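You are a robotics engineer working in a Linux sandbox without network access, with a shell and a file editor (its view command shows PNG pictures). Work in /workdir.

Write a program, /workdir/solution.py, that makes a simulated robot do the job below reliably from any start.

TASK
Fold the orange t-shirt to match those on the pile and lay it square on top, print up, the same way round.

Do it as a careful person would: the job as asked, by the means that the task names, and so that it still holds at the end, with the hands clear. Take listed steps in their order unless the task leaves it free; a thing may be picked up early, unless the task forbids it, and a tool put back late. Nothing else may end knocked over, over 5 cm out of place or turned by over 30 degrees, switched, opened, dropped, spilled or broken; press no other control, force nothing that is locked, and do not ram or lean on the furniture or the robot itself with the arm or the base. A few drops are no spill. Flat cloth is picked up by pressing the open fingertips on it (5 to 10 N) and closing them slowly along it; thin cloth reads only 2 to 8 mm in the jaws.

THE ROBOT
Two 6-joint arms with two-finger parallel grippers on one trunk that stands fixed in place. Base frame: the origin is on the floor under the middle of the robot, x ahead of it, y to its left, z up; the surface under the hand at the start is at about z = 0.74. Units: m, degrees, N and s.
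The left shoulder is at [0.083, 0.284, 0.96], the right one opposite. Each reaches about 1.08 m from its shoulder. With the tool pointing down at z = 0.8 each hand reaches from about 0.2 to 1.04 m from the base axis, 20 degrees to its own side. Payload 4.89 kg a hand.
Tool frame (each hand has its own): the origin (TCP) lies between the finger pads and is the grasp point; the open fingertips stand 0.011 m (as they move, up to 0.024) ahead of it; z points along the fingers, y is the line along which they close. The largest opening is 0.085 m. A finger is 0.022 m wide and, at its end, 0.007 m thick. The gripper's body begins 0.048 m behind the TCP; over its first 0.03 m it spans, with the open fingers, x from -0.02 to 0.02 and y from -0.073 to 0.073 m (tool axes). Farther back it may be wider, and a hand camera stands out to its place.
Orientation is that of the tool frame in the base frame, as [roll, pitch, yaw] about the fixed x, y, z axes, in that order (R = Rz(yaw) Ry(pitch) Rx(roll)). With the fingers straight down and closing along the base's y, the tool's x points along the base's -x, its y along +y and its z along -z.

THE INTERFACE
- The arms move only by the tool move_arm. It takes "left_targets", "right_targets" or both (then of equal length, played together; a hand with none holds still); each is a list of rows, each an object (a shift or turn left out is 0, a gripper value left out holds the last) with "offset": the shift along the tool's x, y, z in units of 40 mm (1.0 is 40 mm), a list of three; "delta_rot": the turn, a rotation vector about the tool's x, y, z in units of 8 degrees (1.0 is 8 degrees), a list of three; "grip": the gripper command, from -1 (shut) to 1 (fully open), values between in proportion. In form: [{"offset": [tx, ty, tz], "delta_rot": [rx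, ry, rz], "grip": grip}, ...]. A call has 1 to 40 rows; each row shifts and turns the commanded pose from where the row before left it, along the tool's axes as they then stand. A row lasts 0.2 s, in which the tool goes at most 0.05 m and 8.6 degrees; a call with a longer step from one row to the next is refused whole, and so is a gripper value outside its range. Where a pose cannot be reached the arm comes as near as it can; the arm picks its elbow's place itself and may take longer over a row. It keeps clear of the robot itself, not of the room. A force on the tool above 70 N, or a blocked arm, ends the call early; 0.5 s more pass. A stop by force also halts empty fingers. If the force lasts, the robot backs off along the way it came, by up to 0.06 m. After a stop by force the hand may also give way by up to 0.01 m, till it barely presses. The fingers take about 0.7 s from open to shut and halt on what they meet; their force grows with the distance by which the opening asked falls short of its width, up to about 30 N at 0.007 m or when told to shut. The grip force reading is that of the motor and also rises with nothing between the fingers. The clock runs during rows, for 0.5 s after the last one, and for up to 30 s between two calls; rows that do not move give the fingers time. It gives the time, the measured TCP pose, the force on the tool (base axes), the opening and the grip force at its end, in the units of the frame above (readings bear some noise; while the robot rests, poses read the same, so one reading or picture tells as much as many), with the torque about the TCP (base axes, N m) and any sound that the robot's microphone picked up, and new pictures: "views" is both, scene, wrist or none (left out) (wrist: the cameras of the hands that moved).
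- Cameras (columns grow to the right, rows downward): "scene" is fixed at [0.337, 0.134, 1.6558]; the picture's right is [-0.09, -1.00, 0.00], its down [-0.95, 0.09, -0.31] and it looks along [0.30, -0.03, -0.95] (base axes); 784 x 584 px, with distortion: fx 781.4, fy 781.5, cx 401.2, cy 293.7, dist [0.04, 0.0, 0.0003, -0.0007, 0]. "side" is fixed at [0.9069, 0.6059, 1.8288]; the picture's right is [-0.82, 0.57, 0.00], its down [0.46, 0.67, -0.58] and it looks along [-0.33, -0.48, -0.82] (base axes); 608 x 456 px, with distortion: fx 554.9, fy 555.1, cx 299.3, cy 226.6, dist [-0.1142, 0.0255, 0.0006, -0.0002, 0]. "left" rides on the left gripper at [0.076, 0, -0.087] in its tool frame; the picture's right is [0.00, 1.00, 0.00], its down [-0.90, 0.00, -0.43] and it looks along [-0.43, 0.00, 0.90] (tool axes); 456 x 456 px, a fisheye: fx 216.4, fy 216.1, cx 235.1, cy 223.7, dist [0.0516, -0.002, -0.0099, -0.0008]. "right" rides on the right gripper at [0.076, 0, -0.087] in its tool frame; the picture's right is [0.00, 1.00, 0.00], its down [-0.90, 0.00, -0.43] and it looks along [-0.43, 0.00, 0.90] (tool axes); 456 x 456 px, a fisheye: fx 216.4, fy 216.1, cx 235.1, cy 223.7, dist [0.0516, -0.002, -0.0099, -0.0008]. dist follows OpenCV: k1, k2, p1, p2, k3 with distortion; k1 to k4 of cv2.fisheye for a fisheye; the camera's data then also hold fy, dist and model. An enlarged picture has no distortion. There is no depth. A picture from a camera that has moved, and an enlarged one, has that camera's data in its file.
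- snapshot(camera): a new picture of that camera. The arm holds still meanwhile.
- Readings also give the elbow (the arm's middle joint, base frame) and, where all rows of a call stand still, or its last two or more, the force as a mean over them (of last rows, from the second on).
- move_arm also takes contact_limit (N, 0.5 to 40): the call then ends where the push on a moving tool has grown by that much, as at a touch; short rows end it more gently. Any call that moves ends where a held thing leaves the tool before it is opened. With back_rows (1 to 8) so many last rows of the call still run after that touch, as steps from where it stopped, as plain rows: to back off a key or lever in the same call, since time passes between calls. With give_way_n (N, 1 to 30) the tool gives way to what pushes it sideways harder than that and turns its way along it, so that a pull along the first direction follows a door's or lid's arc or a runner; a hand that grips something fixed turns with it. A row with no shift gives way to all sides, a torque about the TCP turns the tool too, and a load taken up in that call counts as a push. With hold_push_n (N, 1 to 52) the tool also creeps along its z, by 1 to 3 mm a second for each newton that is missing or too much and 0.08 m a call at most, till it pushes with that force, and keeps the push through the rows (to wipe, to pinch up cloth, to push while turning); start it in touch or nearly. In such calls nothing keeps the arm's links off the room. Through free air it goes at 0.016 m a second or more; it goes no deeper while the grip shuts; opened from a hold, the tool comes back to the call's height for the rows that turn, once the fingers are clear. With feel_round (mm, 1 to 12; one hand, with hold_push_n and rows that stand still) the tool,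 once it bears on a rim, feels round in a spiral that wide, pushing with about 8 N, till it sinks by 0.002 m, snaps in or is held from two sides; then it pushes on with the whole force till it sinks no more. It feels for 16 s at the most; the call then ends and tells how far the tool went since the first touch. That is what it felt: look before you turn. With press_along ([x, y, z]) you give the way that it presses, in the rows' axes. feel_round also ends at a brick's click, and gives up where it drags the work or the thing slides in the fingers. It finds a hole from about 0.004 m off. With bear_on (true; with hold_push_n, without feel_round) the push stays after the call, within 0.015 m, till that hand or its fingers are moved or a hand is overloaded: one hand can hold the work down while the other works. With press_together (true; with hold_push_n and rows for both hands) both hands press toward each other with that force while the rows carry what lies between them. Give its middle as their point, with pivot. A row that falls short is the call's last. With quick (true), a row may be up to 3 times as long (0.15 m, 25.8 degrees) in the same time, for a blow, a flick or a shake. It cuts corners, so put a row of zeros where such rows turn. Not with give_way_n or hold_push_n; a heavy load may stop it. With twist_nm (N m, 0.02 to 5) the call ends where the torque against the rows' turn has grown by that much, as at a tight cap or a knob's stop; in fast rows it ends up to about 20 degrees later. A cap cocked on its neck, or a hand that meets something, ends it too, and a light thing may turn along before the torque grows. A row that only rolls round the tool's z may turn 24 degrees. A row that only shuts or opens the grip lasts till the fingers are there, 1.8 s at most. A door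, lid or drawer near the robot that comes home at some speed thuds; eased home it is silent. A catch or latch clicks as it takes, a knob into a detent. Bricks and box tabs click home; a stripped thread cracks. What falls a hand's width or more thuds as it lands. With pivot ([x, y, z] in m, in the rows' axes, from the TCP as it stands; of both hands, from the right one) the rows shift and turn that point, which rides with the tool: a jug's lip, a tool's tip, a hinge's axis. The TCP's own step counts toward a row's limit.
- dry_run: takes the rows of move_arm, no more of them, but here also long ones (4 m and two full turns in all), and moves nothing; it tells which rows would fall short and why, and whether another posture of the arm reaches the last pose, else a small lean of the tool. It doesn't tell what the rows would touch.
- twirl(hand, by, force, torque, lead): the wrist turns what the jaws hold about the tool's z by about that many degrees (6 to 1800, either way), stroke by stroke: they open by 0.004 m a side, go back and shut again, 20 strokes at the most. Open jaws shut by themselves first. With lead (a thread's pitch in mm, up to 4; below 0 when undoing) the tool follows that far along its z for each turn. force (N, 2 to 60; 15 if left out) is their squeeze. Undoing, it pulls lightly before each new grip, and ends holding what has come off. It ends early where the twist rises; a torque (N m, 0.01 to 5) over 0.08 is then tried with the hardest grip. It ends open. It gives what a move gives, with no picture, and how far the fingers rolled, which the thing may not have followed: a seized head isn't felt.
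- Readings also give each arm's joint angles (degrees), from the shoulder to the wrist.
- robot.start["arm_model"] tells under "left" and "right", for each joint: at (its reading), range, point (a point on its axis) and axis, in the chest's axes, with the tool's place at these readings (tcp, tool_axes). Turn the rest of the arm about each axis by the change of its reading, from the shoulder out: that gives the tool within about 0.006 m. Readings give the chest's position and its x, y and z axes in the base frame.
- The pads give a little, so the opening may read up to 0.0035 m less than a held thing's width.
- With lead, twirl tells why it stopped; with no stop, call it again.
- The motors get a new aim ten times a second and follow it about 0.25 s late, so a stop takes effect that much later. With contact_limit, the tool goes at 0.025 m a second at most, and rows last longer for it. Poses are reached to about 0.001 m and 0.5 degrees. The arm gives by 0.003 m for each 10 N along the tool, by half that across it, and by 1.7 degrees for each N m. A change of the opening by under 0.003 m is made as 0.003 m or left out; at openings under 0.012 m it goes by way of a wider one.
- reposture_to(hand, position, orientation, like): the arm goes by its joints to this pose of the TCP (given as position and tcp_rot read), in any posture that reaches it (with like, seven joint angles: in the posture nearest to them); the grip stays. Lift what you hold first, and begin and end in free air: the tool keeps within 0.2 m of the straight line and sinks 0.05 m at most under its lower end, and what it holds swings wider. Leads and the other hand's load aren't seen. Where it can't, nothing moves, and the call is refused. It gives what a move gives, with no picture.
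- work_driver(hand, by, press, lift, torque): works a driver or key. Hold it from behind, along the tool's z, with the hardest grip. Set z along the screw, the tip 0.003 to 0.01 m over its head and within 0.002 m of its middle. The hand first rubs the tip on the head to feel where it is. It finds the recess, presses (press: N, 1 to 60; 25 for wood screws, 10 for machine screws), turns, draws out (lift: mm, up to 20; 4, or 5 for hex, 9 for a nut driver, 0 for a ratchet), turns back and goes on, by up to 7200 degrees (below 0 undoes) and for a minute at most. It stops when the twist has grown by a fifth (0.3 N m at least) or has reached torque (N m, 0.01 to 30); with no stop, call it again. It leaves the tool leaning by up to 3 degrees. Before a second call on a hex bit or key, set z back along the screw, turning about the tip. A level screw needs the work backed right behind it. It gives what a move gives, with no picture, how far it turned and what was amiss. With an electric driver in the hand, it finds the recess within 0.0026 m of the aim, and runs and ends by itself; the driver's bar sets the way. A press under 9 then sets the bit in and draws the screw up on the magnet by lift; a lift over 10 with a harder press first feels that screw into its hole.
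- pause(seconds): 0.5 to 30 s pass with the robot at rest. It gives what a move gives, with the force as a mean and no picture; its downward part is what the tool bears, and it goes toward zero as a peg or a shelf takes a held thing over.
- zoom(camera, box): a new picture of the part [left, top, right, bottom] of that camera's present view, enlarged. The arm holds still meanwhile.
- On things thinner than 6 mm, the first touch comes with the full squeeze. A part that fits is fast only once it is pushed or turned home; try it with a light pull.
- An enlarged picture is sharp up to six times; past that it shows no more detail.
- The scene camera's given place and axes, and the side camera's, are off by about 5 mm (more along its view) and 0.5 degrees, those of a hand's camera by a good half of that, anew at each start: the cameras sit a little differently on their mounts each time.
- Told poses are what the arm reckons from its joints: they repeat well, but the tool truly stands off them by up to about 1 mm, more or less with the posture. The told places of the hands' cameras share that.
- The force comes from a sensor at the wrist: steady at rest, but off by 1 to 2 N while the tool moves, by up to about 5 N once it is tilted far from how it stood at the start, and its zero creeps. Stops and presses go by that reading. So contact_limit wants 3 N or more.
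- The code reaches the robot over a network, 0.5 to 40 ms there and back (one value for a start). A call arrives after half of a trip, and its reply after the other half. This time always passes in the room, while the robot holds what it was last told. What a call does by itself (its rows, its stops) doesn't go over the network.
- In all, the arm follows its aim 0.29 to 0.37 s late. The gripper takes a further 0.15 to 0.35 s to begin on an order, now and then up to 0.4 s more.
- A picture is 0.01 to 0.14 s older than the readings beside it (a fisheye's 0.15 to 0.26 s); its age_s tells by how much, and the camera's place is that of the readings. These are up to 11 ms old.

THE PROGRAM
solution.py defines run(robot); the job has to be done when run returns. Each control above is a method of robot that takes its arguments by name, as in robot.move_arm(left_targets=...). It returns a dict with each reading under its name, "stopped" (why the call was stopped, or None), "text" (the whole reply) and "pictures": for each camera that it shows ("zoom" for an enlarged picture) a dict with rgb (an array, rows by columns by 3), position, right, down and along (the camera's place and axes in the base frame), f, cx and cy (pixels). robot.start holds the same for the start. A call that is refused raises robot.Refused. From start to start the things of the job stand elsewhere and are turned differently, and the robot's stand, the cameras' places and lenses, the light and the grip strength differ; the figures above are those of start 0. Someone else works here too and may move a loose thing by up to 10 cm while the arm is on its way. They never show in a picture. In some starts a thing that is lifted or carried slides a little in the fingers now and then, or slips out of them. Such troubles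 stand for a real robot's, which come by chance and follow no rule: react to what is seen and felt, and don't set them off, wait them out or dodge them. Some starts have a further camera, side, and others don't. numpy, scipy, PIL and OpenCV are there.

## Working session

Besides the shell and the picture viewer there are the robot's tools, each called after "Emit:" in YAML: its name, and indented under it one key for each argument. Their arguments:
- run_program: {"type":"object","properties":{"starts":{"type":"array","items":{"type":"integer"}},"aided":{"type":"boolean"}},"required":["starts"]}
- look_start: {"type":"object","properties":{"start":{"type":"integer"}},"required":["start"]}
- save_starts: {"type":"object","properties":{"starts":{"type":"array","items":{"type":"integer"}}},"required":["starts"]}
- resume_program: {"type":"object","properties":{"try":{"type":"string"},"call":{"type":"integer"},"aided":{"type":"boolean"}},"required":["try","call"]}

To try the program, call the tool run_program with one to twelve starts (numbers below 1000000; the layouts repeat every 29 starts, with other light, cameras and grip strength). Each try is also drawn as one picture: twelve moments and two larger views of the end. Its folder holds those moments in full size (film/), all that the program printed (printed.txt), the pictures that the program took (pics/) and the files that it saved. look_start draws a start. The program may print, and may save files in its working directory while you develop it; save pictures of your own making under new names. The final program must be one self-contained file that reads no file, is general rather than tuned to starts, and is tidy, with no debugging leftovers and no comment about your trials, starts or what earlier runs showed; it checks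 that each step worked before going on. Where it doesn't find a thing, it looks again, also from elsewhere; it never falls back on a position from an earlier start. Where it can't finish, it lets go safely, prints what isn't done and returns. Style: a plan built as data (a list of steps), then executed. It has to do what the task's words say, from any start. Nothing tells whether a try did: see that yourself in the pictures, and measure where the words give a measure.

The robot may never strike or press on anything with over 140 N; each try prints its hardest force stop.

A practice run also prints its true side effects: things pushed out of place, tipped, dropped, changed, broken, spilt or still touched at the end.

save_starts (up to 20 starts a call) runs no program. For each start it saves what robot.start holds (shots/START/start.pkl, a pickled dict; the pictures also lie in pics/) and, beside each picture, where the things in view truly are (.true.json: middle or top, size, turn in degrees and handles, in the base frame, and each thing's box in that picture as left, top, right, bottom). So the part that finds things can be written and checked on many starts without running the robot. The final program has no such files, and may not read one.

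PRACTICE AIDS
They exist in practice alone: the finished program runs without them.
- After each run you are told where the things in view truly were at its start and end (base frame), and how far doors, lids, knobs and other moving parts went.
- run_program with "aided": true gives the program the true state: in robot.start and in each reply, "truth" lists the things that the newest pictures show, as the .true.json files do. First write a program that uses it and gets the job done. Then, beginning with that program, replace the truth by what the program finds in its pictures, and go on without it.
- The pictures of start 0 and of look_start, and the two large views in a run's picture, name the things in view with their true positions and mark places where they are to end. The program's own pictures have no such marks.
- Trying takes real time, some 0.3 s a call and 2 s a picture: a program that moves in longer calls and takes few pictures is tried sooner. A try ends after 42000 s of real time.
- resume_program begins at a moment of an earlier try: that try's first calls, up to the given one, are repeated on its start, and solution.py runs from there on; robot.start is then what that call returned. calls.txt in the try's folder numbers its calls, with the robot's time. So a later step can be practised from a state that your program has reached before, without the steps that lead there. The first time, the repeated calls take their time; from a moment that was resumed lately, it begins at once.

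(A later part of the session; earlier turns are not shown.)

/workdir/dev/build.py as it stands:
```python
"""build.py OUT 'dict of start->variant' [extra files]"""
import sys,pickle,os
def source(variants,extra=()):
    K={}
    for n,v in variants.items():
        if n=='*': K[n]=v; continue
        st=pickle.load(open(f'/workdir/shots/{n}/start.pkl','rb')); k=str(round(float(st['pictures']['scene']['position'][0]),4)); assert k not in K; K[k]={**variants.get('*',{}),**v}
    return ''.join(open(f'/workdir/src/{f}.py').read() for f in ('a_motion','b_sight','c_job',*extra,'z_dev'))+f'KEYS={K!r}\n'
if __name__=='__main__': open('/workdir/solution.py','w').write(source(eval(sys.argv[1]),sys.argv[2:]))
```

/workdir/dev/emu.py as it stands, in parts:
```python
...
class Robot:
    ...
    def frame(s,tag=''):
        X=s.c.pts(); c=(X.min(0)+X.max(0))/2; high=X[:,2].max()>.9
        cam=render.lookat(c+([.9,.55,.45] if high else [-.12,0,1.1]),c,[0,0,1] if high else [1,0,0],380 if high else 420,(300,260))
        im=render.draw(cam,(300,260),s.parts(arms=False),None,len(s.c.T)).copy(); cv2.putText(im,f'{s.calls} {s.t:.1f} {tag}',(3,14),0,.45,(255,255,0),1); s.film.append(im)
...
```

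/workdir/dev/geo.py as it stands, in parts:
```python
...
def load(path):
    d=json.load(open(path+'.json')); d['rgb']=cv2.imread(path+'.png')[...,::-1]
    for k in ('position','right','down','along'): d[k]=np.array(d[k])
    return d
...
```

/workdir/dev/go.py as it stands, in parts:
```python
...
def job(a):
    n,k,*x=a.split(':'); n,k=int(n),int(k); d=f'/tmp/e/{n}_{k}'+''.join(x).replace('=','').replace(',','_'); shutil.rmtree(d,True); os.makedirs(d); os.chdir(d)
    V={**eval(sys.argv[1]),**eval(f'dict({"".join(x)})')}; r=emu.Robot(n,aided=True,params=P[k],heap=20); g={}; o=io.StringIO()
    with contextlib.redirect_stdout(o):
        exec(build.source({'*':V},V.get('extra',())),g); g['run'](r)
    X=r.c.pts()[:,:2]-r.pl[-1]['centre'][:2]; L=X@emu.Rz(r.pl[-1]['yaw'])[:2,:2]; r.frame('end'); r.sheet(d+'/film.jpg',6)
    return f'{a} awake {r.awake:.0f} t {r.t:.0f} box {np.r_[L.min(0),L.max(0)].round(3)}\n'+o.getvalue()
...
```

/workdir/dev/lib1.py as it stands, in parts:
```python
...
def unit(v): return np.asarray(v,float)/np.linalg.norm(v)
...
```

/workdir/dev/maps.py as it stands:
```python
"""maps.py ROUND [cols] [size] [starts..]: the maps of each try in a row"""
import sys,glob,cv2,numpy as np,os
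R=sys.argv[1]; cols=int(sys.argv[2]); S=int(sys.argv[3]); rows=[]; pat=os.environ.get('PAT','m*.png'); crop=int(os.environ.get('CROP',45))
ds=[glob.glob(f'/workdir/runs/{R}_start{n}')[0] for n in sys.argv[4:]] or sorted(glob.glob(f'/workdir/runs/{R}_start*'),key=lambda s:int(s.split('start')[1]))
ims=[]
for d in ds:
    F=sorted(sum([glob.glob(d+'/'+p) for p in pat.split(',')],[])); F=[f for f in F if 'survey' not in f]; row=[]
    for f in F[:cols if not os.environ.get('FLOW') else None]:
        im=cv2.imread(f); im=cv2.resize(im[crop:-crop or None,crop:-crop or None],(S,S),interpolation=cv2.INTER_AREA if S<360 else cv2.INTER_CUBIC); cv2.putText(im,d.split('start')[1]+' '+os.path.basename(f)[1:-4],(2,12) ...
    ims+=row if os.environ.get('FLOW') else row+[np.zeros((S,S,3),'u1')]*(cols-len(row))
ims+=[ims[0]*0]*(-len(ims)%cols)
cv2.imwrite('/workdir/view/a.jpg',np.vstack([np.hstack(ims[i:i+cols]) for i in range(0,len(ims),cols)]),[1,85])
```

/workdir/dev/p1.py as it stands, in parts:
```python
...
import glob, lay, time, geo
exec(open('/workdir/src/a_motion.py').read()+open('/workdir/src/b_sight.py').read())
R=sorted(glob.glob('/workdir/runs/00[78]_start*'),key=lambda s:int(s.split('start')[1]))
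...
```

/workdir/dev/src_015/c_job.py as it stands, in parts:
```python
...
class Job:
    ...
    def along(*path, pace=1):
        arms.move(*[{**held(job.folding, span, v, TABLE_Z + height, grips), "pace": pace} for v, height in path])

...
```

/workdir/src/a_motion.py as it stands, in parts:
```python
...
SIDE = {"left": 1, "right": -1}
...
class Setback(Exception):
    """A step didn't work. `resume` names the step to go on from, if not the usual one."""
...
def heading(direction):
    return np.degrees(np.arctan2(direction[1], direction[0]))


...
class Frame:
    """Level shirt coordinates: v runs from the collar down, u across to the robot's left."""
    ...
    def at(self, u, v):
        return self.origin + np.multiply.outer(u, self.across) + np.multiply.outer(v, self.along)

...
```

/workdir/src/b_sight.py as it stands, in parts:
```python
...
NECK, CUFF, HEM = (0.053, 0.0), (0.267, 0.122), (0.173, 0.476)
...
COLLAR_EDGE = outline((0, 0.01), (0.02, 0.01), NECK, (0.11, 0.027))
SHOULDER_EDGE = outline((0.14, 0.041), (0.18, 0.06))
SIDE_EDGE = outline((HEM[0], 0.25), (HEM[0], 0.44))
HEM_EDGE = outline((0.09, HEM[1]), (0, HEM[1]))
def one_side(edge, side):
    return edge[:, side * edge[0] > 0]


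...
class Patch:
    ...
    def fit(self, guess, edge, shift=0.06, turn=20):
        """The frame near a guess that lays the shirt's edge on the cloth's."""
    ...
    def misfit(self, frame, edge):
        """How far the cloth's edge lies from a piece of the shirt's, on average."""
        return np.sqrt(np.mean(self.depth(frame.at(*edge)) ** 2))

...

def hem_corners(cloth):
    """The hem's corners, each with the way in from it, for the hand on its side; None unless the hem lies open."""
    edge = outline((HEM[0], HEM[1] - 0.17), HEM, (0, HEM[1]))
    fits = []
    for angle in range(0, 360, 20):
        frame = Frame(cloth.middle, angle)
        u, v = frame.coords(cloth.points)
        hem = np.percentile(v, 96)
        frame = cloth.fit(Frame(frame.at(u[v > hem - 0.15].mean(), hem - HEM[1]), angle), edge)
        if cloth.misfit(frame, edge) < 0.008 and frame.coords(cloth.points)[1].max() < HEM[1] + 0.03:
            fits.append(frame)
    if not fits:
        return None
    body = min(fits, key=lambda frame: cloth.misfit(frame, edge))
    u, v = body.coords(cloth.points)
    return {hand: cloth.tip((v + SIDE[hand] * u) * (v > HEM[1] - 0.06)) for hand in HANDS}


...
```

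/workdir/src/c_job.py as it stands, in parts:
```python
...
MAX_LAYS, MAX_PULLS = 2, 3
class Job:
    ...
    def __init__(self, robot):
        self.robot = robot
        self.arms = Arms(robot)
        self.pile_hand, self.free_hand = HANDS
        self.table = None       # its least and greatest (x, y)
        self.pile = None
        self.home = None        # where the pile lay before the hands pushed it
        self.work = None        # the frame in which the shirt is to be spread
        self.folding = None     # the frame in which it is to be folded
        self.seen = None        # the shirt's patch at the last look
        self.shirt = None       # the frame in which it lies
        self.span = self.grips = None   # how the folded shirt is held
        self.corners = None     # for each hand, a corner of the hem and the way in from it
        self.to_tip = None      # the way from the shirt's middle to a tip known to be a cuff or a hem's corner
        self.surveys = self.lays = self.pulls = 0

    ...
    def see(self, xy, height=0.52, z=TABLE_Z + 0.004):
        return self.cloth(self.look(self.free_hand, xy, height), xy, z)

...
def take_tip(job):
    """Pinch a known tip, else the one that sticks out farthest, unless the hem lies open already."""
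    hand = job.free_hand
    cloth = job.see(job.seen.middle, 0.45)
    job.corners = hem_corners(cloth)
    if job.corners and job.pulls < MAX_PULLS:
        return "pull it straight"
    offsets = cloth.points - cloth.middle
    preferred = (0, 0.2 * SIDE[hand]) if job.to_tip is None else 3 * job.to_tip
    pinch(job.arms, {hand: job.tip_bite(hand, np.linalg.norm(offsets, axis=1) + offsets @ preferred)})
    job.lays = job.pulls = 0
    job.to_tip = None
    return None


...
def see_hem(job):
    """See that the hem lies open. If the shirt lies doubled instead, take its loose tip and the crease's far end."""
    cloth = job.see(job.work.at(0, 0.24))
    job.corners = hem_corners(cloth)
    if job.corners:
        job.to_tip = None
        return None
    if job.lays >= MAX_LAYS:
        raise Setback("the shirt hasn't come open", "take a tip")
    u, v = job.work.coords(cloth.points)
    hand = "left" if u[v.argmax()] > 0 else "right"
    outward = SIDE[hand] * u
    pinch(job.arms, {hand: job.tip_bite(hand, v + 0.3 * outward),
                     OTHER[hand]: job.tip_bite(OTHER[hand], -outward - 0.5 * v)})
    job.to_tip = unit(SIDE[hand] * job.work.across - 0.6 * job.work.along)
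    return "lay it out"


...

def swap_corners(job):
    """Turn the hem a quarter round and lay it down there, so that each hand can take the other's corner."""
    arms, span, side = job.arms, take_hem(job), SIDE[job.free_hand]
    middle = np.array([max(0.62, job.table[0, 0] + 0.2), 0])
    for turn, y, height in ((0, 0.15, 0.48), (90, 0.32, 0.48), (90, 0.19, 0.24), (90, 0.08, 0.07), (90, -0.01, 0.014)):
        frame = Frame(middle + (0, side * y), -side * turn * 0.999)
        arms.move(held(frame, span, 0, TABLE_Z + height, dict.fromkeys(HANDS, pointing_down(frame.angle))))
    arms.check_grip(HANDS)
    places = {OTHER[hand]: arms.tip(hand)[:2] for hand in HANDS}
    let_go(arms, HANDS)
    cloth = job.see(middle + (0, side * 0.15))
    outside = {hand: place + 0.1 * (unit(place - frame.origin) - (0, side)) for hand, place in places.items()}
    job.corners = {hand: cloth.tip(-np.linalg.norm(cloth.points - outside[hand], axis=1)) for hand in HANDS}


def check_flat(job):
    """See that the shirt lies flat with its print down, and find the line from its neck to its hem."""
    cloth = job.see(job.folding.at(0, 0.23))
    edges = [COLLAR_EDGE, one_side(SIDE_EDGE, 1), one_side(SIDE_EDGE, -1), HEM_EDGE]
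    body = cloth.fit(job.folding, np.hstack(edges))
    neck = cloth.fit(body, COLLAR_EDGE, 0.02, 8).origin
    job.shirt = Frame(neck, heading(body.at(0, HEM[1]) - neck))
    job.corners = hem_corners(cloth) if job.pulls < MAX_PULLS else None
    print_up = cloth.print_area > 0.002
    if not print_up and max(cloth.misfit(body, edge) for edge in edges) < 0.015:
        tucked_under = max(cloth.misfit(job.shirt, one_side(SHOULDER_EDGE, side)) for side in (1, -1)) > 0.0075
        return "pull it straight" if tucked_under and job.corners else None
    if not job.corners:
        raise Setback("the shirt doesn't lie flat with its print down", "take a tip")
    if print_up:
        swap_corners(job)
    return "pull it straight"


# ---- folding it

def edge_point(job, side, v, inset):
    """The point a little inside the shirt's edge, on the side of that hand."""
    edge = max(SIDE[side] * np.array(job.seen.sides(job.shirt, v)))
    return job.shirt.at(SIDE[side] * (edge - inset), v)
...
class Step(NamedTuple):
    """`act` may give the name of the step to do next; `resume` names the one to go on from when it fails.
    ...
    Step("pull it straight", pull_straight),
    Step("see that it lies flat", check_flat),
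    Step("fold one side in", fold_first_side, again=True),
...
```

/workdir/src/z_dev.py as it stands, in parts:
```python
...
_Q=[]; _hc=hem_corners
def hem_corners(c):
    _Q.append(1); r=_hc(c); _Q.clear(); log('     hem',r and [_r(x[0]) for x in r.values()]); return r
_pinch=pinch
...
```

View /workdir/view/a.jpg

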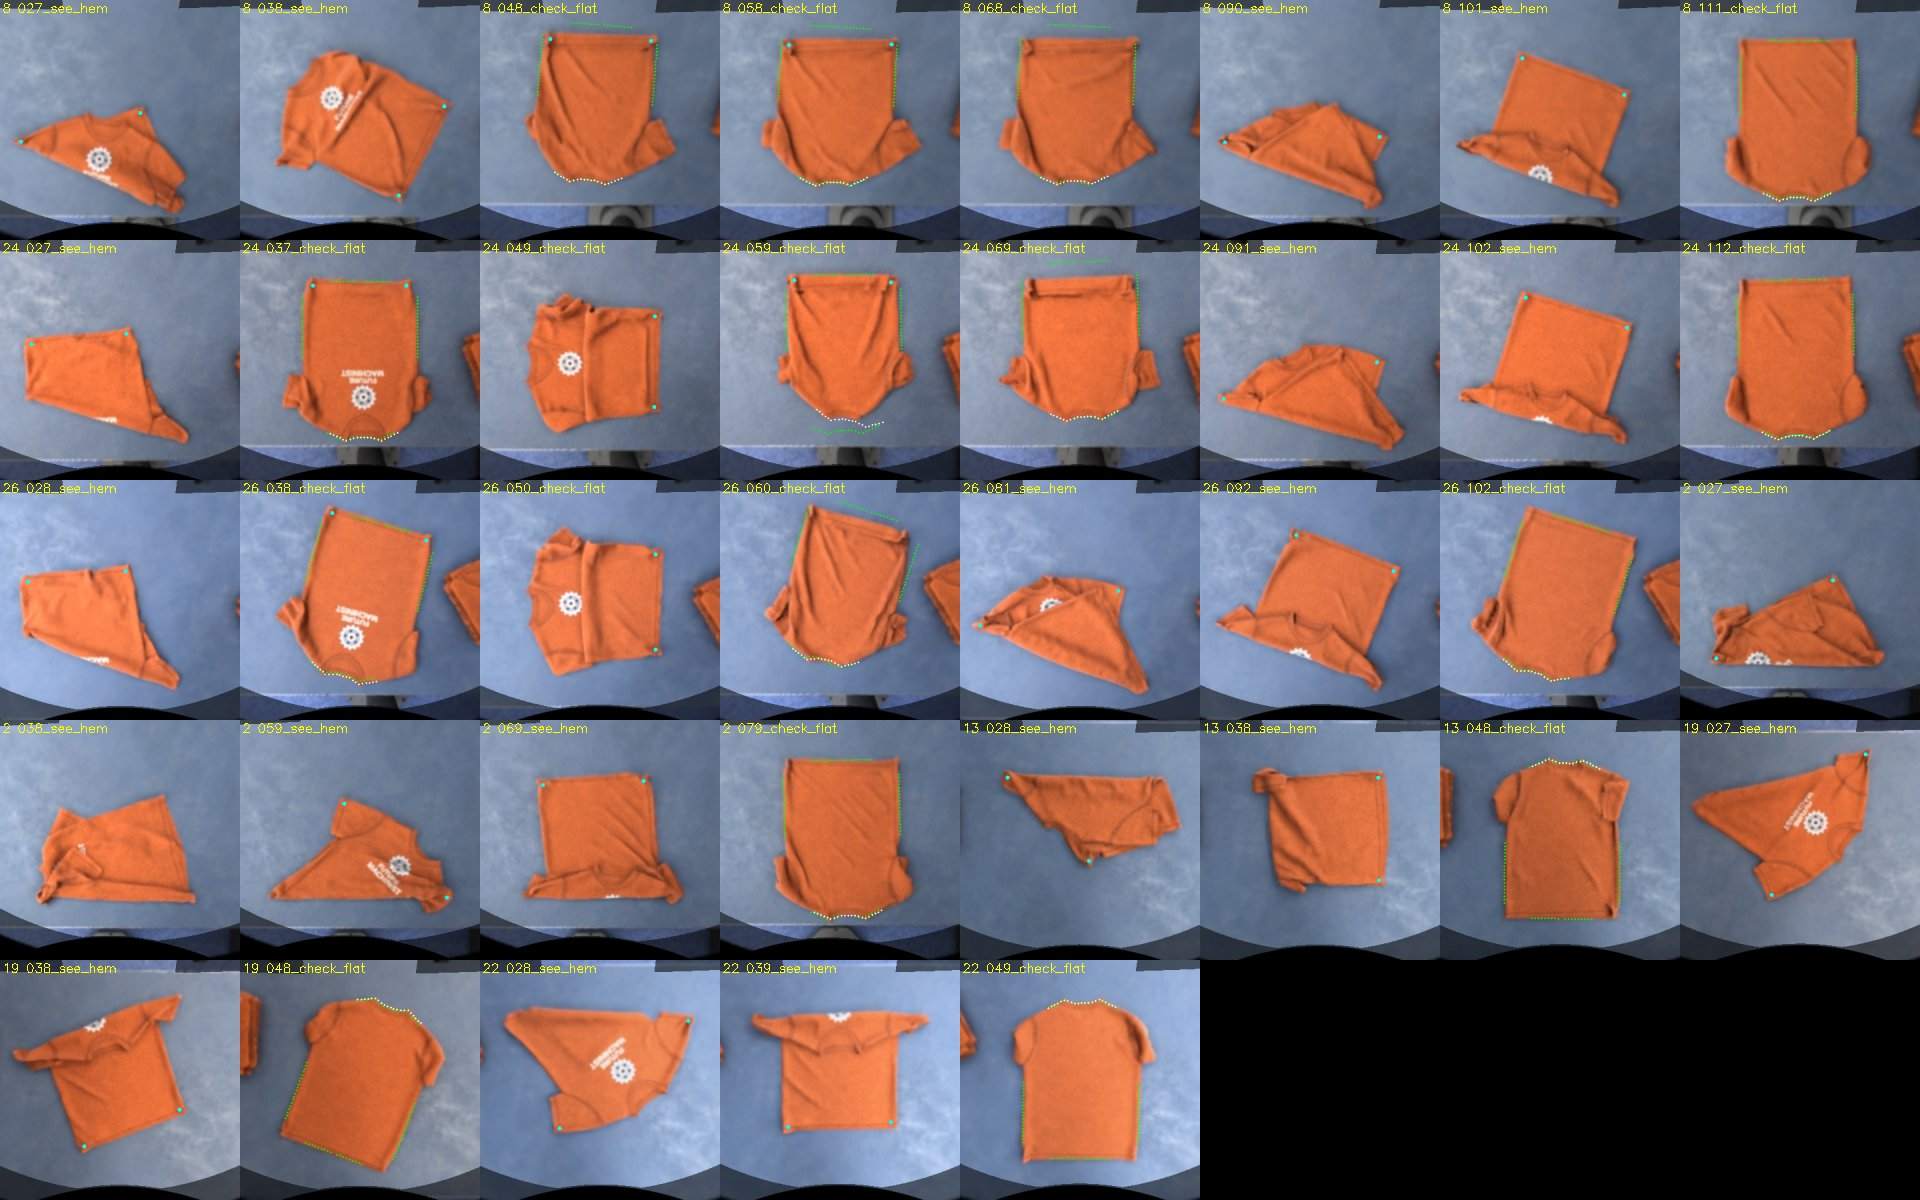

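```bash
cd /workdir; python3 - <<'E'
p='src/c_job.py'; s=open(p).read()
a=s.index('def swap_corners('); b=s.index('# ---- folding it')
s=s[:a]+'''def check_flat(job):
    """See that the shirt lies flat with its print down, and find the line from its neck to its hem.

    To be turned over, it is spread anew from a tip on its other side.
    """
    cloth = job.see(job.folding.at(0, 0.23))
    if cloth.print_area > 0.002:
        job.to_tip = unit([-0.3, SIDE[job.pile_hand]])
        raise Setback("its print is up", "take a tip")
    edges = [COLLAR_EDGE, one_side(SIDE_EDGE, 1), one_side(SIDE_EDGE, -1), HEM_EDGE]
    body = cloth.fit(job.folding, np.hstack(edges))
    neck = cloth.fit(body, COLLAR_EDGE, 0.02, 8).origin
    job.shirt = Frame(neck, heading(body.at(0, HEM[1]) - neck))
    flat = max(cloth.misfit(body, edge) for edge in edges) < 0.015
    tucked_under = max(cloth.misfit(job.shirt, one_side(SHOULDER_EDGE, side)) for side in (1, -1)) > 0.0075
    job.corners = hem_corners(cloth, job.folding)
    if (tucked_under or not flat) and job.corners and job.pulls < MAX_PULLS:
        return "pull it straight"
    if not flat:
        raise Setback("it is creased", "take a tip")
    return None


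'''+s[b:]
s=s.replace('job.corners = hem_corners(cloth)\n','job.corners = hem_corners(cloth, job.folding)\n')
s=s.replace('''    if job.corners and job.pulls < MAX_PULLS:
        return "pull it straight"
    offsets''','''    if job.corners and job.pulls < MAX_PULLS and job.to_tip is None:
        return "pull it straight"
    offsets''')
s=s.replace("# the way from the shirt's middle to a tip known to be a cuff or a hem's corner","# the way from the shirt's middle to the tip to hang it from next, if known")
s=s.replace('''    """See that the hem lies open. If the shirt lies doubled instead, take its loose tip and the crease's far end."""''','''    """See that the hem lies open. If the shirt lies doubled instead, take its loose tip and the crease's far end.

    The loose tip has hung lowest, so it is a cuff or a corner of the hem: the one to start anew from.
    """''')
s=s.replace('Step("see that it lies flat", check_flat),','Step("see that it lies flat", check_flat, tries=8),')
open(p,'w').write(s)
p='src/b_sight.py'; s=open(p).read()
s=s.replace('''def hem_corners(cloth):
    """The hem's corners, each with the way in from it, for the hand on its side; None unless the hem lies open."""''','''def hem_corners(cloth, wanted):
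    """The hem's corners, each with the way in from it, for the hand on its side.

    None unless the hem lies open, and to the same end of the shirt as in the wanted frame.
    """''')
s=s.replace('''    if not fits:
        return None
    body = min(fits, key=lambda frame: cloth.misfit(frame, edge))
''','''    body = min(fits, key=lambda frame: cloth.misfit(frame, edge), default=None)
    if body is None or body.along[0] * wanted.along[0] < 0:
        return None
''')
open(p,'w').write(s)
p='src/z_dev.py'; s=open(p).read()
s=s.replace("def hem_corners(c):\n    _Q.append(1); r=_hc(c);","def hem_corners(c,w):\n    _Q.append(1); r=_hc(c,w);")
open(p,'w').write(s)
E
cat >> src/bad.py <<'E'


def flip_once(job):
    r=check_flat(job)
    if r is None and V.get('flip'):
        V['flip']=0; V['quit']=1; job.to_tip=unit([-0.3,SIDE[job.pile_hand]]); return "take a tip"
    return r
E
sed -i 's/    if not hasattr(job,.did.):/    if V.get("quit") and hasattr(job,"flipped") and job.seen.print_area>0.006 and job.seen.area>0.15: raise SystemExit\n    if V.get("quit"): job.flipped=1\n    if V.get("dir") is not None and not hasattr(job,"did"):/' src/bad.py; cat src/bad.py; grep -n "hem_corners" src/[bc]_*.py; cat dev/go.py | head -20; for n in $(seq 0 28); do python3 - $n <<'E'
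import sys,json,glob
n=sys.argv[1]
T=[t for f in glob.glob(f'/workdir/shots/{n}/pics/*.true.json') for t in (lambda x:x if isinstance(x,list) else x['things'])(json.load(open(f))) if t['name'].startswith('folded')]
print(n,T[0]['centre'][:2],T[0]['yaw'],end='; ')
E
done
```

```text
def bad_tip(job):
    if V.get("quit") and hasattr(job,"flipped") and job.seen.print_area>0.006 and job.seen.area>0.15: raise SystemExit
    if V.get("quit"): job.flipped=1
    if V.get("dir") is not None and not hasattr(job,"did"):
        job.did=1; job.to_tip=direction_of(V['dir'])
    return take_tip(job)


def flip_once(job):
    r=check_flat(job)
    if r is None and V.get('flip'):
        V['flip']=0; V['quit']=1; job.to_tip=unit([-0.3,SIDE[job.pile_hand]]); return "take a tip"
    return r
src/b_sight.py:137:def hem_corners(cloth, wanted):
src/c_job.py:206:    job.corners = hem_corners(cloth, job.folding)
src/c_job.py:259:    job.corners = hem_corners(cloth, job.folding)
src/c_job.py:310:    job.corners = hem_corners(cloth, job.folding)
"""go.py 'variant' start[:paramset] ... : whole program in the emulator"""
import sys,os; sys.path.insert(0,'/workdir/dev'); os.environ['OMP_NUM_THREADS']='1'
import numpy as np, cv2, emu, build, shutil, io, contextlib
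P=[dict(B=1e-5,mu=0.3,mut=0.35),dict(B=6e-6,mu=0.45,mut=0.5,drag=2.5),dict(B=2e-5,mu=0.5,mut=0.6),dict(B=3.5e-6,mu=0.45,mut=0.5,drag=2.5,damp=1.0)]
def job(a):
    n,k,*x=a.split(':'); n,k=int(n),int(k); d=f'/tmp/e/{n}_{k}'+''.join(x).replace('=','').replace(',','_'); shutil.rmtree(d,True); os.makedirs(d); os.chdir(d)
    V={**eval(sys.argv[1]),**eval(f'dict({"".join(x)})')}; r=emu.Robot(n,aided=True,params=P[k],heap=20); g={}; o=io.StringIO()
    with contextlib.redirect_stdout(o):
        exec(build.source({'*':V},V.get('extra',())),g); g['run'](r)
    X=r.c.pts()[:,:2]-r.pl[-1]['centre'][:2]; L=X@emu.Rz(r.pl[-1]['yaw'])[:2,:2]; r.frame('end'); r.sheet(d+'/film.jpg',6)
    return f'{a} awake {r.awake:.0f} t {r.t:.0f} box {np.r_[L.min(0),L.max(0)].round(3)}\n'+o.getvalue()
if __name__=='__main__':
    import multiprocessing as mp
    with mp.Pool(2) as p:
        for x in p.imap(job,sys.argv[2:]): print(x,flush=True)
0 [0.668, -0.303] -117.0; 1 [0.693, 0.375] 119.0; 2 [0.795, -0.507] -95.0; 3 [0.652, -0.329] -102.0; 4 [0.536, -0.309] -78.0; 5 [0.619, -0.285] -74.0; 6 [0.69, 0.235] 64.0; 7 [0.778, -0.434] -117.0; 8 [0.741, -0.305] -111.0; 9 [0.687, -0.28] -65.0; 10 [0.78, -0.391] -81.0; 11 [0.758, -0.233] -89.0; 12 [0.605, -0.363] -59.0; 13 [0.657, 0.411] 86.0; 14 [0.775, -0.397] -74.0; 15 [0.739, -0.34] -104.0; 16 [0.602, -0.209] -100.0; 17 [0.511, -0.285] -77.0; 18 [0.657, -0.391] -111.0; 19 [0.684, 0.288] 83.0; 20 [0.626, -0.259] -69.0; 21 [0.7, 0.32] 105.0; 22 [0.72, 0.418] 113.0; 23 [0.737, 0.377] 78.0; 24 [0.591, -0.357] -76.0; 25 [0.761, -0.403] -99.0; 26 [0.593, -0.257] -64.0; 27 [0.406, -0.336] -99.0; 28 [0.653, -0.3] -83.0; 
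```

```bash
cd /workdir; python3 dev/build.py "{'*':dict(setbacks=4,tmax=230,take_tip='bad_tip',check_flat='flip_once',stop='fold_first_side'), 24:dict(dir=280),26:dict(dir=310),8:dict(dir=40), **{n:dict(flip=1) for n in (1,13,19,22,23,0,2,27,12)}}" bad; python3 -m pyflakes solution.py 2>&1 | grep -v -E "redefinition|KEYS" | head; timeout 500 python3 dev/go.py "dict(setbacks=2,tmax=120,take_tip='bad_tip',check_flat='flip_once',flip=1,stop='fold_first_side',extra=('bad',))" 1:0 0:0
```

```text
python3.13: No module named pyflakes
1:0 awake 90 t 124 box [-0.711  0.064 -0.226  0.533]

0:0 awake 90 t 126 box [-0.685 -0.445 -0.173 -0.081]
```

```bash
cd /workdir; for d in /tmp/e/1_0 /tmp/e/0_0; do grep -E "^==|SETBACK|cut|Trace" $d/log.txt | tr '\n' ' '; echo; done; tail -1 solution.py | cut -c1-200
```

```text
== survey == bad_tip == take_opposite_tip == lay_out == see_hem == lay_out == see_hem == pull_straight == flip_once == bad_tip == take_opposite_tip == lay_out == see_hem == lay_out == see_hem cut 
== survey == bad_tip == take_opposite_tip == lay_out == see_hem == lay_out == see_hem == pull_straight == flip_once == bad_tip == take_opposite_tip == lay_out == see_hem == lay_out == see_hem cut 
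KEYS={'*': {'setbacks': 4, 'tmax': 230, 'take_tip': 'bad_tip', 'check_flat': 'flip_once', 'stop': 'fold_first_side'}, '0.3641': {'setbacks': 4, 'tmax': 230, 'take_tip': 'bad_tip', 'check_flat': 'flip_
```

Emit:
run_program:
  starts: [24,26,8,1,13,19,22,23,0,2,27,12]
  aided: true

```text
start 24: the program ran to its end; ended at 150 s after 75 calls; force stops 0; side effects: none; picture: runs/031_start24/film.png
truly, at the start (base frame, m): orange t-shirt middle [0.631, 0.002, 0.766], its own corners (two of the hem, then the upper outer ends) [[0.571, 0.003, 0.746], [0.614, 0.035, 0.742], [0.627, -0.033, 0.741], [0.688, 0.136, 0.747]], the middle of its top edge [0.683, 0.021, 0.742], 21% lying open; folded orange t-shirt middle [0.591, -0.357, 0.792], turned -76.0 degrees; folded orange t-shirt middle [0.596, -0.346, 0.771], turned -75.0 degrees; folded orange t-shirt middle [0.593, -0.353, 0.75], turned -78.0 degrees
truly, at the end (base frame, m): orange t-shirt middle [0.601, 0.074, 0.745], its own corners (two of the hem, then the upper outer ends) [[0.846, 0.22, 0.742], [0.853, -0.098, 0.752], [0.524, -0.118, 0.742], [0.502, 0.23, 0.741]], the middle of its top edge [0.379, 0.077, 0.742], 90% lying open; folded orange t-shirt middle [0.591, -0.357, 0.792], turned -76.0 degrees; folded orange t-shirt middle [0.596, -0.346, 0.771], turned -75.0 degrees
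Couldn't lay it out: no cloth in the left hand.

start 26: the program ran to its end; ended at 159 s after 80 calls; force stops 0; side effects: none; picture: runs/031_start26/film.png
truly, at the start (base frame, m): orange t-shirt middle [0.556, 0.1, 0.766], its own corners (two of the hem, then the upper outer ends) [[0.51, 0.061, 0.746], [0.521, 0.114, 0.742], [0.575, 0.071, 0.741], [0.511, 0.239, 0.747]], the middle of its top edge [0.583, 0.148, 0.742], 20% lying open; folded orange t-shirt middle [0.593, -0.257, 0.792], turned -64.0 degrees; folded orange t-shirt middle [0.596, -0.251, 0.771], turned -63.0 degrees; folded orange t-shirt middle [0.594, -0.259, 0.75], turned -66.0 degrees
truly, at the end (base frame, m): orange t-shirt middle [0.575, 0.134, 0.745], its own corners (two of the hem, then the upper outer ends) [[0.866, 0.225, 0.742], [0.768, -0.095, 0.752], [0.425, -0.037, 0.741], [0.551, 0.345, 0.741]], the middle of its top edge [0.367, 0.2, 0.742], 92% lying open
Couldn't see that it lies flat: its print is up.

start 8: the program ran to its end; ended at 68 s after 37 calls; force stops 0; side effects: none; picture: runs/031_start8/film.png
truly, at the start (base frame, m): orange t-shirt middle [0.7, -0.035, 0.766], its own corners (two of the hem, then the upper outer ends) [[0.643, -0.049, 0.746], [0.676, -0.007, 0.742], [0.705, -0.069, 0.741], [0.72, 0.11, 0.747]], the middle of its top edge [0.746, -0.002, 0.742], 21% lying open; folded orange t-shirt middle [0.741, -0.305, 0.792], turned -111.0 degrees; folded orange t-shirt middle [0.747, -0.304, 0.771], turned -109.0 degrees; folded orange t-shirt middle [0.74, -0.306, 0.75], turned -112.0 degrees
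truly, at the end (base frame, m): orange t-shirt middle [0.702, 0.165, 0.744], its own corners (two of the hem, then the upper outer ends) [[0.948, 0.328, 0.743], [0.959, -0.007, 0.743], [0.611, -0.021, 0.741], [0.619, 0.323, 0.741]], the middle of its top edge [0.48, 0.168, 0.742], 92% lying open

start 1: the program ran to its end; ended at 162 s after 80 calls; force stops 0; side effects: none; picture: runs/031_start1/film.png
truly, at the start (base frame, m): orange t-shirt middle [0.744, 0.036, 0.766], its own corners (two of the hem, then the upper outer ends) [[0.796, 0.067, 0.746], [0.776, 0.017, 0.742], [0.73, 0.068, 0.741], [0.766, -0.108, 0.747]], the middle of its top edge [0.71, -0.007, 0.742], 20% lying open; folded orange t-shirt middle [0.693, 0.375, 0.792], turned 119.0 degrees; folded orange t-shirt middle [0.692, 0.369, 0.771], turned 120.0 degrees; folded orange t-shirt middle [0.693, 0.377, 0.75], turned 118.0 degrees
truly, at the end (base frame, m): orange t-shirt middle [0.609, -0.088, 0.744], its own corners (two of the hem, then the upper outer ends) [[0.362, 0.061, 0.744], [0.361, -0.259, 0.742], [0.728, -0.307, 0.741], [0.712, 0.07, 0.743]], the middle of its top edge [0.828, -0.084, 0.742], 91% lying open
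Couldn't see that it lies flat: its print is up.

start 13: the program ran to its end; ended at 179 s after 91 calls; force stops 0; side effects: none; picture: runs/031_start13/film.png
truly, at the start (base frame, m): orange t-shirt middle [0.755, -0.04, 0.766], its own corners (two of the hem, then the upper outer ends) [[0.815, -0.031, 0.746], [0.777, -0.07, 0.742], [0.754, -0.005, 0.741], [0.72, -0.182, 0.747]], the middle of its top edge [0.707, -0.067, 0.742], 20% lying open; folded orange t-shirt middle [0.657, 0.411, 0.792], turned 86.0 degrees; folded orange t-shirt middle [0.653, 0.408, 0.771], turned 87.0 degrees; folded orange t-shirt middle [0.659, 0.416, 0.75], turned 85.0 degrees
truly, at the end (base frame, m): orange t-shirt middle [0.569, -0.01, 0.745], its own corners (two of the hem, then the upper outer ends) [[0.318, 0.145, 0.742], [0.319, -0.186, 0.745], [0.65, -0.183, 0.741], [0.654, 0.157, 0.741]], the middle of its top edge [0.79, -0.008, 0.742], 90% lying open; folded orange t-shirt middle [0.657, 0.411, 0.792], turned 86.0 degrees; folded orange t-shirt middle [0.653, 0.408, 0.771], turned 87.0 degrees
Couldn't see that it lies flat: its print is up.

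start 19: the program ran to its end; ended at 230 s after 108 calls; force stops 0; side effects: none; picture: runs/031_start19/film.png
truly, at the start (base frame, m): orange t-shirt middle [0.724, -0.078, 0.766], its own corners (two of the hem, then the upper outer ends) [[0.784, -0.075, 0.746], [0.743, -0.11, 0.742], [0.727, -0.043, 0.741], [0.675, -0.216, 0.747]], the middle of its top edge [0.673, -0.1, 0.742], 21% lying open; folded orange t-shirt middle [0.684, 0.288, 0.792], turned 83.0 degrees; folded orange t-shirt middle [0.679, 0.288, 0.771], turned 84.0 degrees; folded orange t-shirt middle [0.685, 0.295, 0.75], turned 82.0 degrees
truly, at the end (base frame, m): orange t-shirt middle [0.562, -0.108, 0.744], its own corners (two of the hem, then the upper outer ends) [[0.267, -0.194, 0.755], [0.378, 0.111, 0.75], [0.706, 0.012, 0.741], [0.597, -0.305, 0.741]], the middle of its top edge [0.774, -0.165, 0.742], 92% lying open
Couldn't see that it lies flat: its print is up.

start 22: the program ran to its end; ended at 235 s after 120 calls; force stops 0; side effects: none; picture: runs/031_start22/film.png
truly, at the start (base frame, m): orange t-shirt middle [0.744, -0.046, 0.766], its own corners (two of the hem, then the upper outer ends) [[0.8, -0.025, 0.746], [0.771, -0.071, 0.742], [0.735, -0.012, 0.741], [0.739, -0.192, 0.747]], the middle of its top edge [0.702, -0.082, 0.742], 21% lying open; folded orange t-shirt middle [0.72, 0.418, 0.792], turned 113.0 degrees; folded orange t-shirt middle [0.717, 0.412, 0.771], turned 114.0 degrees
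truly, at the end (base frame, m): orange t-shirt middle [0.721, -0.07, 0.751], its own corners (two of the hem, then the upper outer ends) [[0.758, 0.158, 0.763], [0.634, 0.066, 0.749], [0.702, -0.257, 0.751], [0.565, 0.023, 0.754]], the middle of its top edge [0.679, -0.23, 0.742], 43% lying open; folded orange t-shirt middle [0.72, 0.418, 0.792], turned 113.0 degrees; folded orange t-shirt middle [0.717, 0.412, 0.771], turned 114.0 degrees; folded orange t-shirt middle [0.719, 0.419, 0.75], turned 111.0 degrees
Couldn't lay it out: stopped in row 2 (right hand): the held thing left the tool; the commanded pose is now the measured one.
Couldn't take the opposite tip: the shirt isn't to be seen.

start 23: the program ran to its end; ended at 158 s after 79 calls; force stops 0; side effects: none; picture: runs/031_start23/film.png
truly, at the start (base frame, m): orange t-shirt middle [0.719, 0.055, 0.766], its own corners (two of the hem, then the upper outer ends) [[0.778, 0.056, 0.746], [0.736, 0.022, 0.742], [0.722, 0.09, 0.741], [0.666, -0.081, 0.747]], the middle of its top edge [0.667, 0.034, 0.742], 21% lying open; folded orange t-shirt middle [0.737, 0.377, 0.792], turned 78.0 degrees; folded orange t-shirt middle [0.732, 0.381, 0.771], turned 79.0 degrees; folded orange t-shirt middle [0.738, 0.385, 0.75], turned 77.0 degrees
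truly, at the end (base frame, m): orange t-shirt middle [0.606, -0.045, 0.744], its own corners (two of the hem, then the upper outer ends) [[0.353, 0.126, 0.742], [0.363, -0.206, 0.749], [0.69, -0.219, 0.741], [0.698, 0.129, 0.741]], the middle of its top edge [0.827, -0.045, 0.742], 93% lying open
Couldn't see that it lies flat: its print is up.

start 0: the program ran to its end; ended at 221 s after 108 calls; force stops 0; side effects: none; picture: runs/031_start0/film.png
truly, at the start (base frame, m): orange t-shirt middle [0.629, 0.073, 0.766], its own corners (two of the hem, then the upper outer ends) [[0.57, 0.067, 0.746], [0.609, 0.104, 0.742], [0.629, 0.038, 0.741], [0.67, 0.213, 0.747]], the middle of its top edge [0.679, 0.098, 0.742], 21% lying open; folded orange t-shirt middle [0.668, -0.303, 0.792], turned -117.0 degrees; folded orange t-shirt middle [0.674, -0.298, 0.771], turned -116.0 degrees; folded orange t-shirt middle [0.667, -0.3, 0.75], turned -118.0 degrees
truly, at the end (base frame, m): orange t-shirt middle [0.652, 0.166, 0.745], its own corners (two of the hem, then the upper outer ends) [[0.903, -0.012, 0.744], [0.906, 0.326, 0.75], [0.565, 0.356, 0.75], [0.559, -0.017, 0.741]], the middle of its top edge [0.432, 0.174, 0.742], 90% lying open
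Couldn't lay it out: no cloth in the right hand.
Couldn't see that it lies flat: its print is up.

start 2: the program ran to its end; ended at 234 s after 111 calls; force stops 0; side effects: none; picture: runs/031_start2/film.png
truly, at the start (base frame, m): orange t-shirt middle [0.691, -0.075, 0.766], its own corners (two of the hem, then the upper outer ends) [[0.631, -0.078, 0.746], [0.672, -0.043, 0.742], [0.688, -0.11, 0.741], [0.739, 0.063, 0.747]], the middle of its top edge [0.742, -0.053, 0.742], 20% lying open; folded orange t-shirt middle [0.795, -0.507, 0.792], turned -95.0 degrees; folded orange t-shirt middle [0.799, -0.505, 0.771], turned -94.0 degrees; folded orange t-shirt middle [0.793, -0.513, 0.75], turned -97.0 degrees
truly, at the end (base frame, m): orange t-shirt middle [0.741, 0.034, 0.744], its own corners (two of the hem, then the upper outer ends) [[0.994, -0.144, 0.746], [0.993, 0.193, 0.742], [0.594, 0.178, 0.76], [0.632, -0.152, 0.741]], the middle of its top edge [0.525, 0.05, 0.743], 90% lying open
Couldn't see that the hem lies open: the shirt hasn't come open.
Couldn't see that it lies flat: its print is up.

start 27: the program ran to its end; ended at 157 s after 80 calls; force stops 0; side effects: none; picture: runs/031_start27/film.png
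truly, at the start (base frame, m): orange t-shirt middle [0.392, -0.023, 0.766], its own corners (two of the hem, then the upper outer ends) [[0.35, -0.066, 0.746], [0.356, -0.012, 0.742], [0.414, -0.049, 0.741], [0.331, 0.111, 0.747]], the middle of its top edge [0.413, 0.029, 0.742], 20% lying open; folded orange t-shirt middle [0.406, -0.336, 0.792], turned -99.0 degrees; folded orange t-shirt middle [0.411, -0.339, 0.771], turned -98.0 degrees; folded orange t-shirt middle [0.404, -0.346, 0.75], turned -101.0 degrees
truly, at the end (base frame, m): orange t-shirt middle [0.572, 0.079, 0.745], its own corners (two of the hem, then the upper outer ends) [[0.829, -0.089, 0.742], [0.818, 0.242, 0.749], [0.476, 0.244, 0.741], [0.467, -0.095, 0.741]], the middle of its top edge [0.351, 0.077, 0.742], 92% lying open; folded orange t-shirt middle [0.406, -0.336, 0.792], turned -99.0 degrees; folded orange t-shirt middle [0.411, -0.339, 0.771], turned -98.0 degrees; folded orange t-shirt middle [0.404, -0.346, 0.75], turned -101.0 degrees
Couldn't see that it lies flat: its print is up.

start 12: the program ran to its end; ended at 162 s after 79 calls; force stops 0; side effects: none; picture: runs/031_start12/film.png
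truly, at the start (base frame, m): orange t-shirt middle [0.555, 0.023, 0.766], its own corners (two of the hem, then the upper outer ends) [[0.495, 0.025, 0.746], [0.539, 0.056, 0.742], [0.55, -0.012, 0.741], [0.614, 0.156, 0.747]], the middle of its top edge [0.607, 0.041, 0.742], 20% lying open; folded orange t-shirt middle [0.605, -0.363, 0.792], turned -59.0 degrees; folded orange t-shirt middle [0.606, -0.357, 0.771], turned -58.0 degrees; folded orange t-shirt middle [0.605, -0.365, 0.75], turned -60.0 degrees
truly, at the end (base frame, m): orange t-shirt middle [0.567, 0.067, 0.744], its own corners (two of the hem, then the upper outer ends) [[0.815, -0.107, 0.742], [0.813, 0.213, 0.75], [0.46, 0.304, 0.753], [0.464, -0.083, 0.741]], the middle of its top edge [0.347, 0.067, 0.742], 93% lying open; folded orange t-shirt middle [0.605, -0.363, 0.792], turned -59.0 degrees; folded orange t-shirt middle [0.606, -0.357, 0.771], turned -58.0 degrees
Couldn't see that it lies flat: its print is up.
```

```bash
cd /workdir; for s in 22 24 0; do echo "--- $s"; grep -E "^==|SETBACK|cut" runs/031_start$s/log.txt | sed 's/== //; s/take_opposite_tip/opp/; s/pull_straight/pull/; s/check_flat/chk/; s/see_hem/hem/;s/lay_out/lay/' | cut -c1-30 | tr '\n' ','; echo;  grep -B9 "SETBACK" runs/031_start$s/log.txt | grep -E "^#|SETB|bites" | cut -c1-190; done; echo; grep -B7 "SETBACK lay_out" runs/029_start2/log.txt | cut -c1-190; FLOW=1 PAT='m*tip.png,m*see_hem.png,m*flip_once.png,m*find*.png' python3 dev/maps.py 031 8 240 22 24 0
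```

```text
--- 22
survey,bad_tip,opp,lay,hem,pull,flip_once,bad_tip,opp,lay,hem,lay,SETBACK lay stopped in row 2 (,find_shirt,bad_tip,opp,SETBACK opp the shirt isn't to,find_shirt,bad_tip,opp,lay,hem,cut,
     bites {'right': ([0.512, -0.183], -49), 'left': ([0.792, 0.197], -21)}
#60 [3922] t=117.8 n=6 L [0.792, 0.196, 0.872] F[1.0, -0.0, -1.0] w34.7/0 R [0.513, -0.184, 0.872] F[1.0, -1.0, -0.0] w34.7/0 
#61 [4075] t=120.7 n=5 L [0.792, 0.197, 0.767] F[0.0, -2.0, 7.0] w11.2/1 R [0.514, -0.182, 0.767] F[2.0, 1.0, 7.0] w10.9/1 
#62 [4219] t=122.5 n=2 L [0.792, 0.197, 0.767] F[1.0, -1.0, 5.0] w3.6/32 R [0.513, -0.182, 0.767] F[2.0, 0.0, 5.0] w3.6/5 
#63 [4446] t=126.0 n=14 L [0.39, 0.176, 1.155] F[0.0, -1.0, -1.0] w3.1/32 R [0.389, -0.295, 1.154] F[0.0, 0.0, -1.0] w3.1/5 
#64 [4583] t=128.5 n=2 L [0.39, 0.228, 1.156] F[1.0, 1.0, -1.0] w3.1/32 R [0.389, -0.346, 1.153] F[1.0, -0.0, -1.0] w0.0/26 stopped in row 2 (right hand): the held thing left the tool; the c
SETBACK lay_out stopped in row 2 (right hand): the held thing left the tool; the commanded pose is now the measured one None
#83 [5556] t=162.4 n=11 R [0.654, -0.003, 1.119] F[2.0, -0.0, -1.0] w4.5/6 
#84 [5637] t=165.2 n=10 R [0.66, 0.181, 1.377] F[2.0, 0.0, -1.0] w4.5/5 
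#85 [5705] t=167.7 n=9 R [0.642, -0.156, 1.234] F[0.0, -0.0, -1.0] w4.5/5 
#86 [5763] t=170.0 n=8 R [0.618, -0.425, 1.003] F[0.0, -1.0, -2.0] w4.5/5 
#87 [5836] t=173.2 n=8 L [0.734, 0.024, 1.014] F[1.0, 0.0, -0.0] w85.1/0 
#88 snapshot {'camera': 'left'}
SETBACK take_opposite_tip the shirt isn't to be seen None
--- 24
survey,bad_tip,opp,lay,SETBACK lay no cloth in the le,find_shirt,bad_tip,opp,lay,hem,lay,hem,pull,flip_once,fold_first_side,cut,
     bites {'right': ([0.658, 0.213], -5)}
#18 [644] t=30.5 n=3 R [0.658, 0.212, 0.874] F[0.0, -0.0, 0.0] w35.5/0 
#19 [740] t=33.2 n=5 R [0.659, 0.214, 0.767] F[-0.0, 2.0, 8.0] w13.3/2 
#20 [823] t=35.0 n=2 R [0.66, 0.214, 0.768] F[0.0, 1.0, 6.0] w4.8/4 
#21 [972] t=38.6 n=13 L [0.897, 0.23, 1.153] F[-0.0, -0.0, 1.0] w3.0/4 R [0.806, -0.122, 1.153] F[-0.0, -0.0, 0.0] w4.1/3 
#22 [1102] t=42.6 n=3 L [0.908, 0.272, 1.154] F[0.0, 0.0, 1.0] w1.5/0 R [0.788, -0.192, 1.153] F[-0.0, -1.0, -1.0] w4.1/3 stopped in row 3 (left hand): the force on the tool changed by as mu
#23 [1234] t=45.9 n=13 L [0.546, 0.376, 0.781] F[0.0, -0.0, 1.0] w0.0/20 R [0.429, -0.068, 0.78] F[0.0, -0.0, 0.0] w4.1/3 
SETBACK lay_out no cloth in the left hand None
--- 0
survey,bad_tip,opp,lay,hem,pull,flip_once,bad_tip,opp,lay,SETBACK lay no cloth in the ri,find_shirt,bad_tip,opp,lay,hem,lay,hem,pull,flip_once,SETBACK flip_once its print is,bad_tip,cut,
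     bites {'right': ([0.65, 0.263], -9)}
#48 [2853] t=89.9 n=2 R [0.651, 0.262, 0.873] F[0.0, 1.0, 0.0] w35.2/0 
#49 [3013] t=92.7 n=5 R [0.652, 0.265, 0.769] F[1.0, 2.0, 10.0] w12.1/1 
#50 [3053] t=93.8 n=2 R [0.652, 0.265, 0.769] F[2.0, 2.0, 8.0] w1.5/1 
#51 [3186] t=97.3 n=13 L [0.943, 0.314, 1.152] F[-1.0, -0.0, -0.0] w3.2/5 R [0.811, -0.065, 1.154] F[1.0, -1.0, -0.0] w0.0/25 
#52 [3390] t=101.5 n=2 L [0.952, 0.339, 1.152] F[-1.0, 0.0, -1.0] w3.2/5 R [0.782, -0.145, 1.154] F[1.0, -0.0, 0.0] w0.0/24 
SETBACK lay_out no cloth in the right hand None
#103 [6995] t=212.9 n=8 L [0.886, 0.313, 0.781] F[-1.0, -1.0, 1.0] w4.4/4 R [0.883, 0.007, 0.78] F[1.0, 1.0, 0.0] w4.1/6 
#104 [7020] t=214.5 n=1 L [0.885, 0.313, 0.781] F[-1.0, 0.0, 1.0] w40.5/0 R [0.883, 0.007, 0.78] F[1.0, 0.0, 1.0] w39.9/0 
#105 [7025] t=216.5 n=2 L [0.886, 0.313, 0.87] F[-0.0, 0.0, 0.0] w40.5/0 R [0.875, 0.003, 0.87] F[0.0, 0.0, 0.0] w40.5/0 
#106 [7031] t=219.2 n=9 L [0.735, 0.16, 1.173] F[0.0, 0.0, 0.0] w85.2/0 R [0.448, -0.519, 1.149] F[-0.0, 0.0, 1.0] w85.2/0 
#107 snapshot {'camera': 'left'}
SETBACK flip_once its print is up take a tip

#28 [1699] t=57.1 n=7 L [0.599, 0.245, 0.874] F[1.0, -1.0, 1.0] w35.2/0 R [0.815, -0.04, 0.872] F[-0.0, -0.0, -1.0] w34.8/0 
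#29 [1856] t=60.1 n=6 L [0.6, 0.24, 0.768] F[1.0, -3.0, 13.0] w12.7/3 R [0.815, -0.041, 0.766] F[-1.0, 0.0, 6.0] w13.2/1 
#30 [1983] t=61.9 n=2 L [0.6, 0.241, 0.768] F[0.0, -2.0, 9.0] w6.0/5 R [0.814, -0.041, 0.767] F[-1.0, 0.0, 3.0] w3.6/3 
== lay_out
#31 [2153] t=64.6 n=10 L [0.752, 0.215, 0.994] F[0.0, -0.0, 1.0] w5.6/4 R [0.878, -0.099, 0.995] F[-1.0, 0.0, -1.0] w1.9/24 
#32 [2283] t=67.4 n=10 L [0.969, 0.179, 1.15] F[-0.0, 1.0, 1.0] w5.6/4 R [0.968, -0.182, 1.152] F[-0.0, 1.0, -2.0] w1.9/24 
#33 [2393] t=70.0 n=3 L [0.969, 0.23, 1.151] F[-1.0, 0.0, 1.0] w0.0/19 R [0.968, -0.233, 1.152] F[-0.0, 1.0, -2.0] w1.9/24 stopped in row 2 (left hand): the held thing left the tool; the com
SETBACK lay_out stopped in row 2 (left hand): the held thing left the tool; the commanded pose is now the measured one None
```

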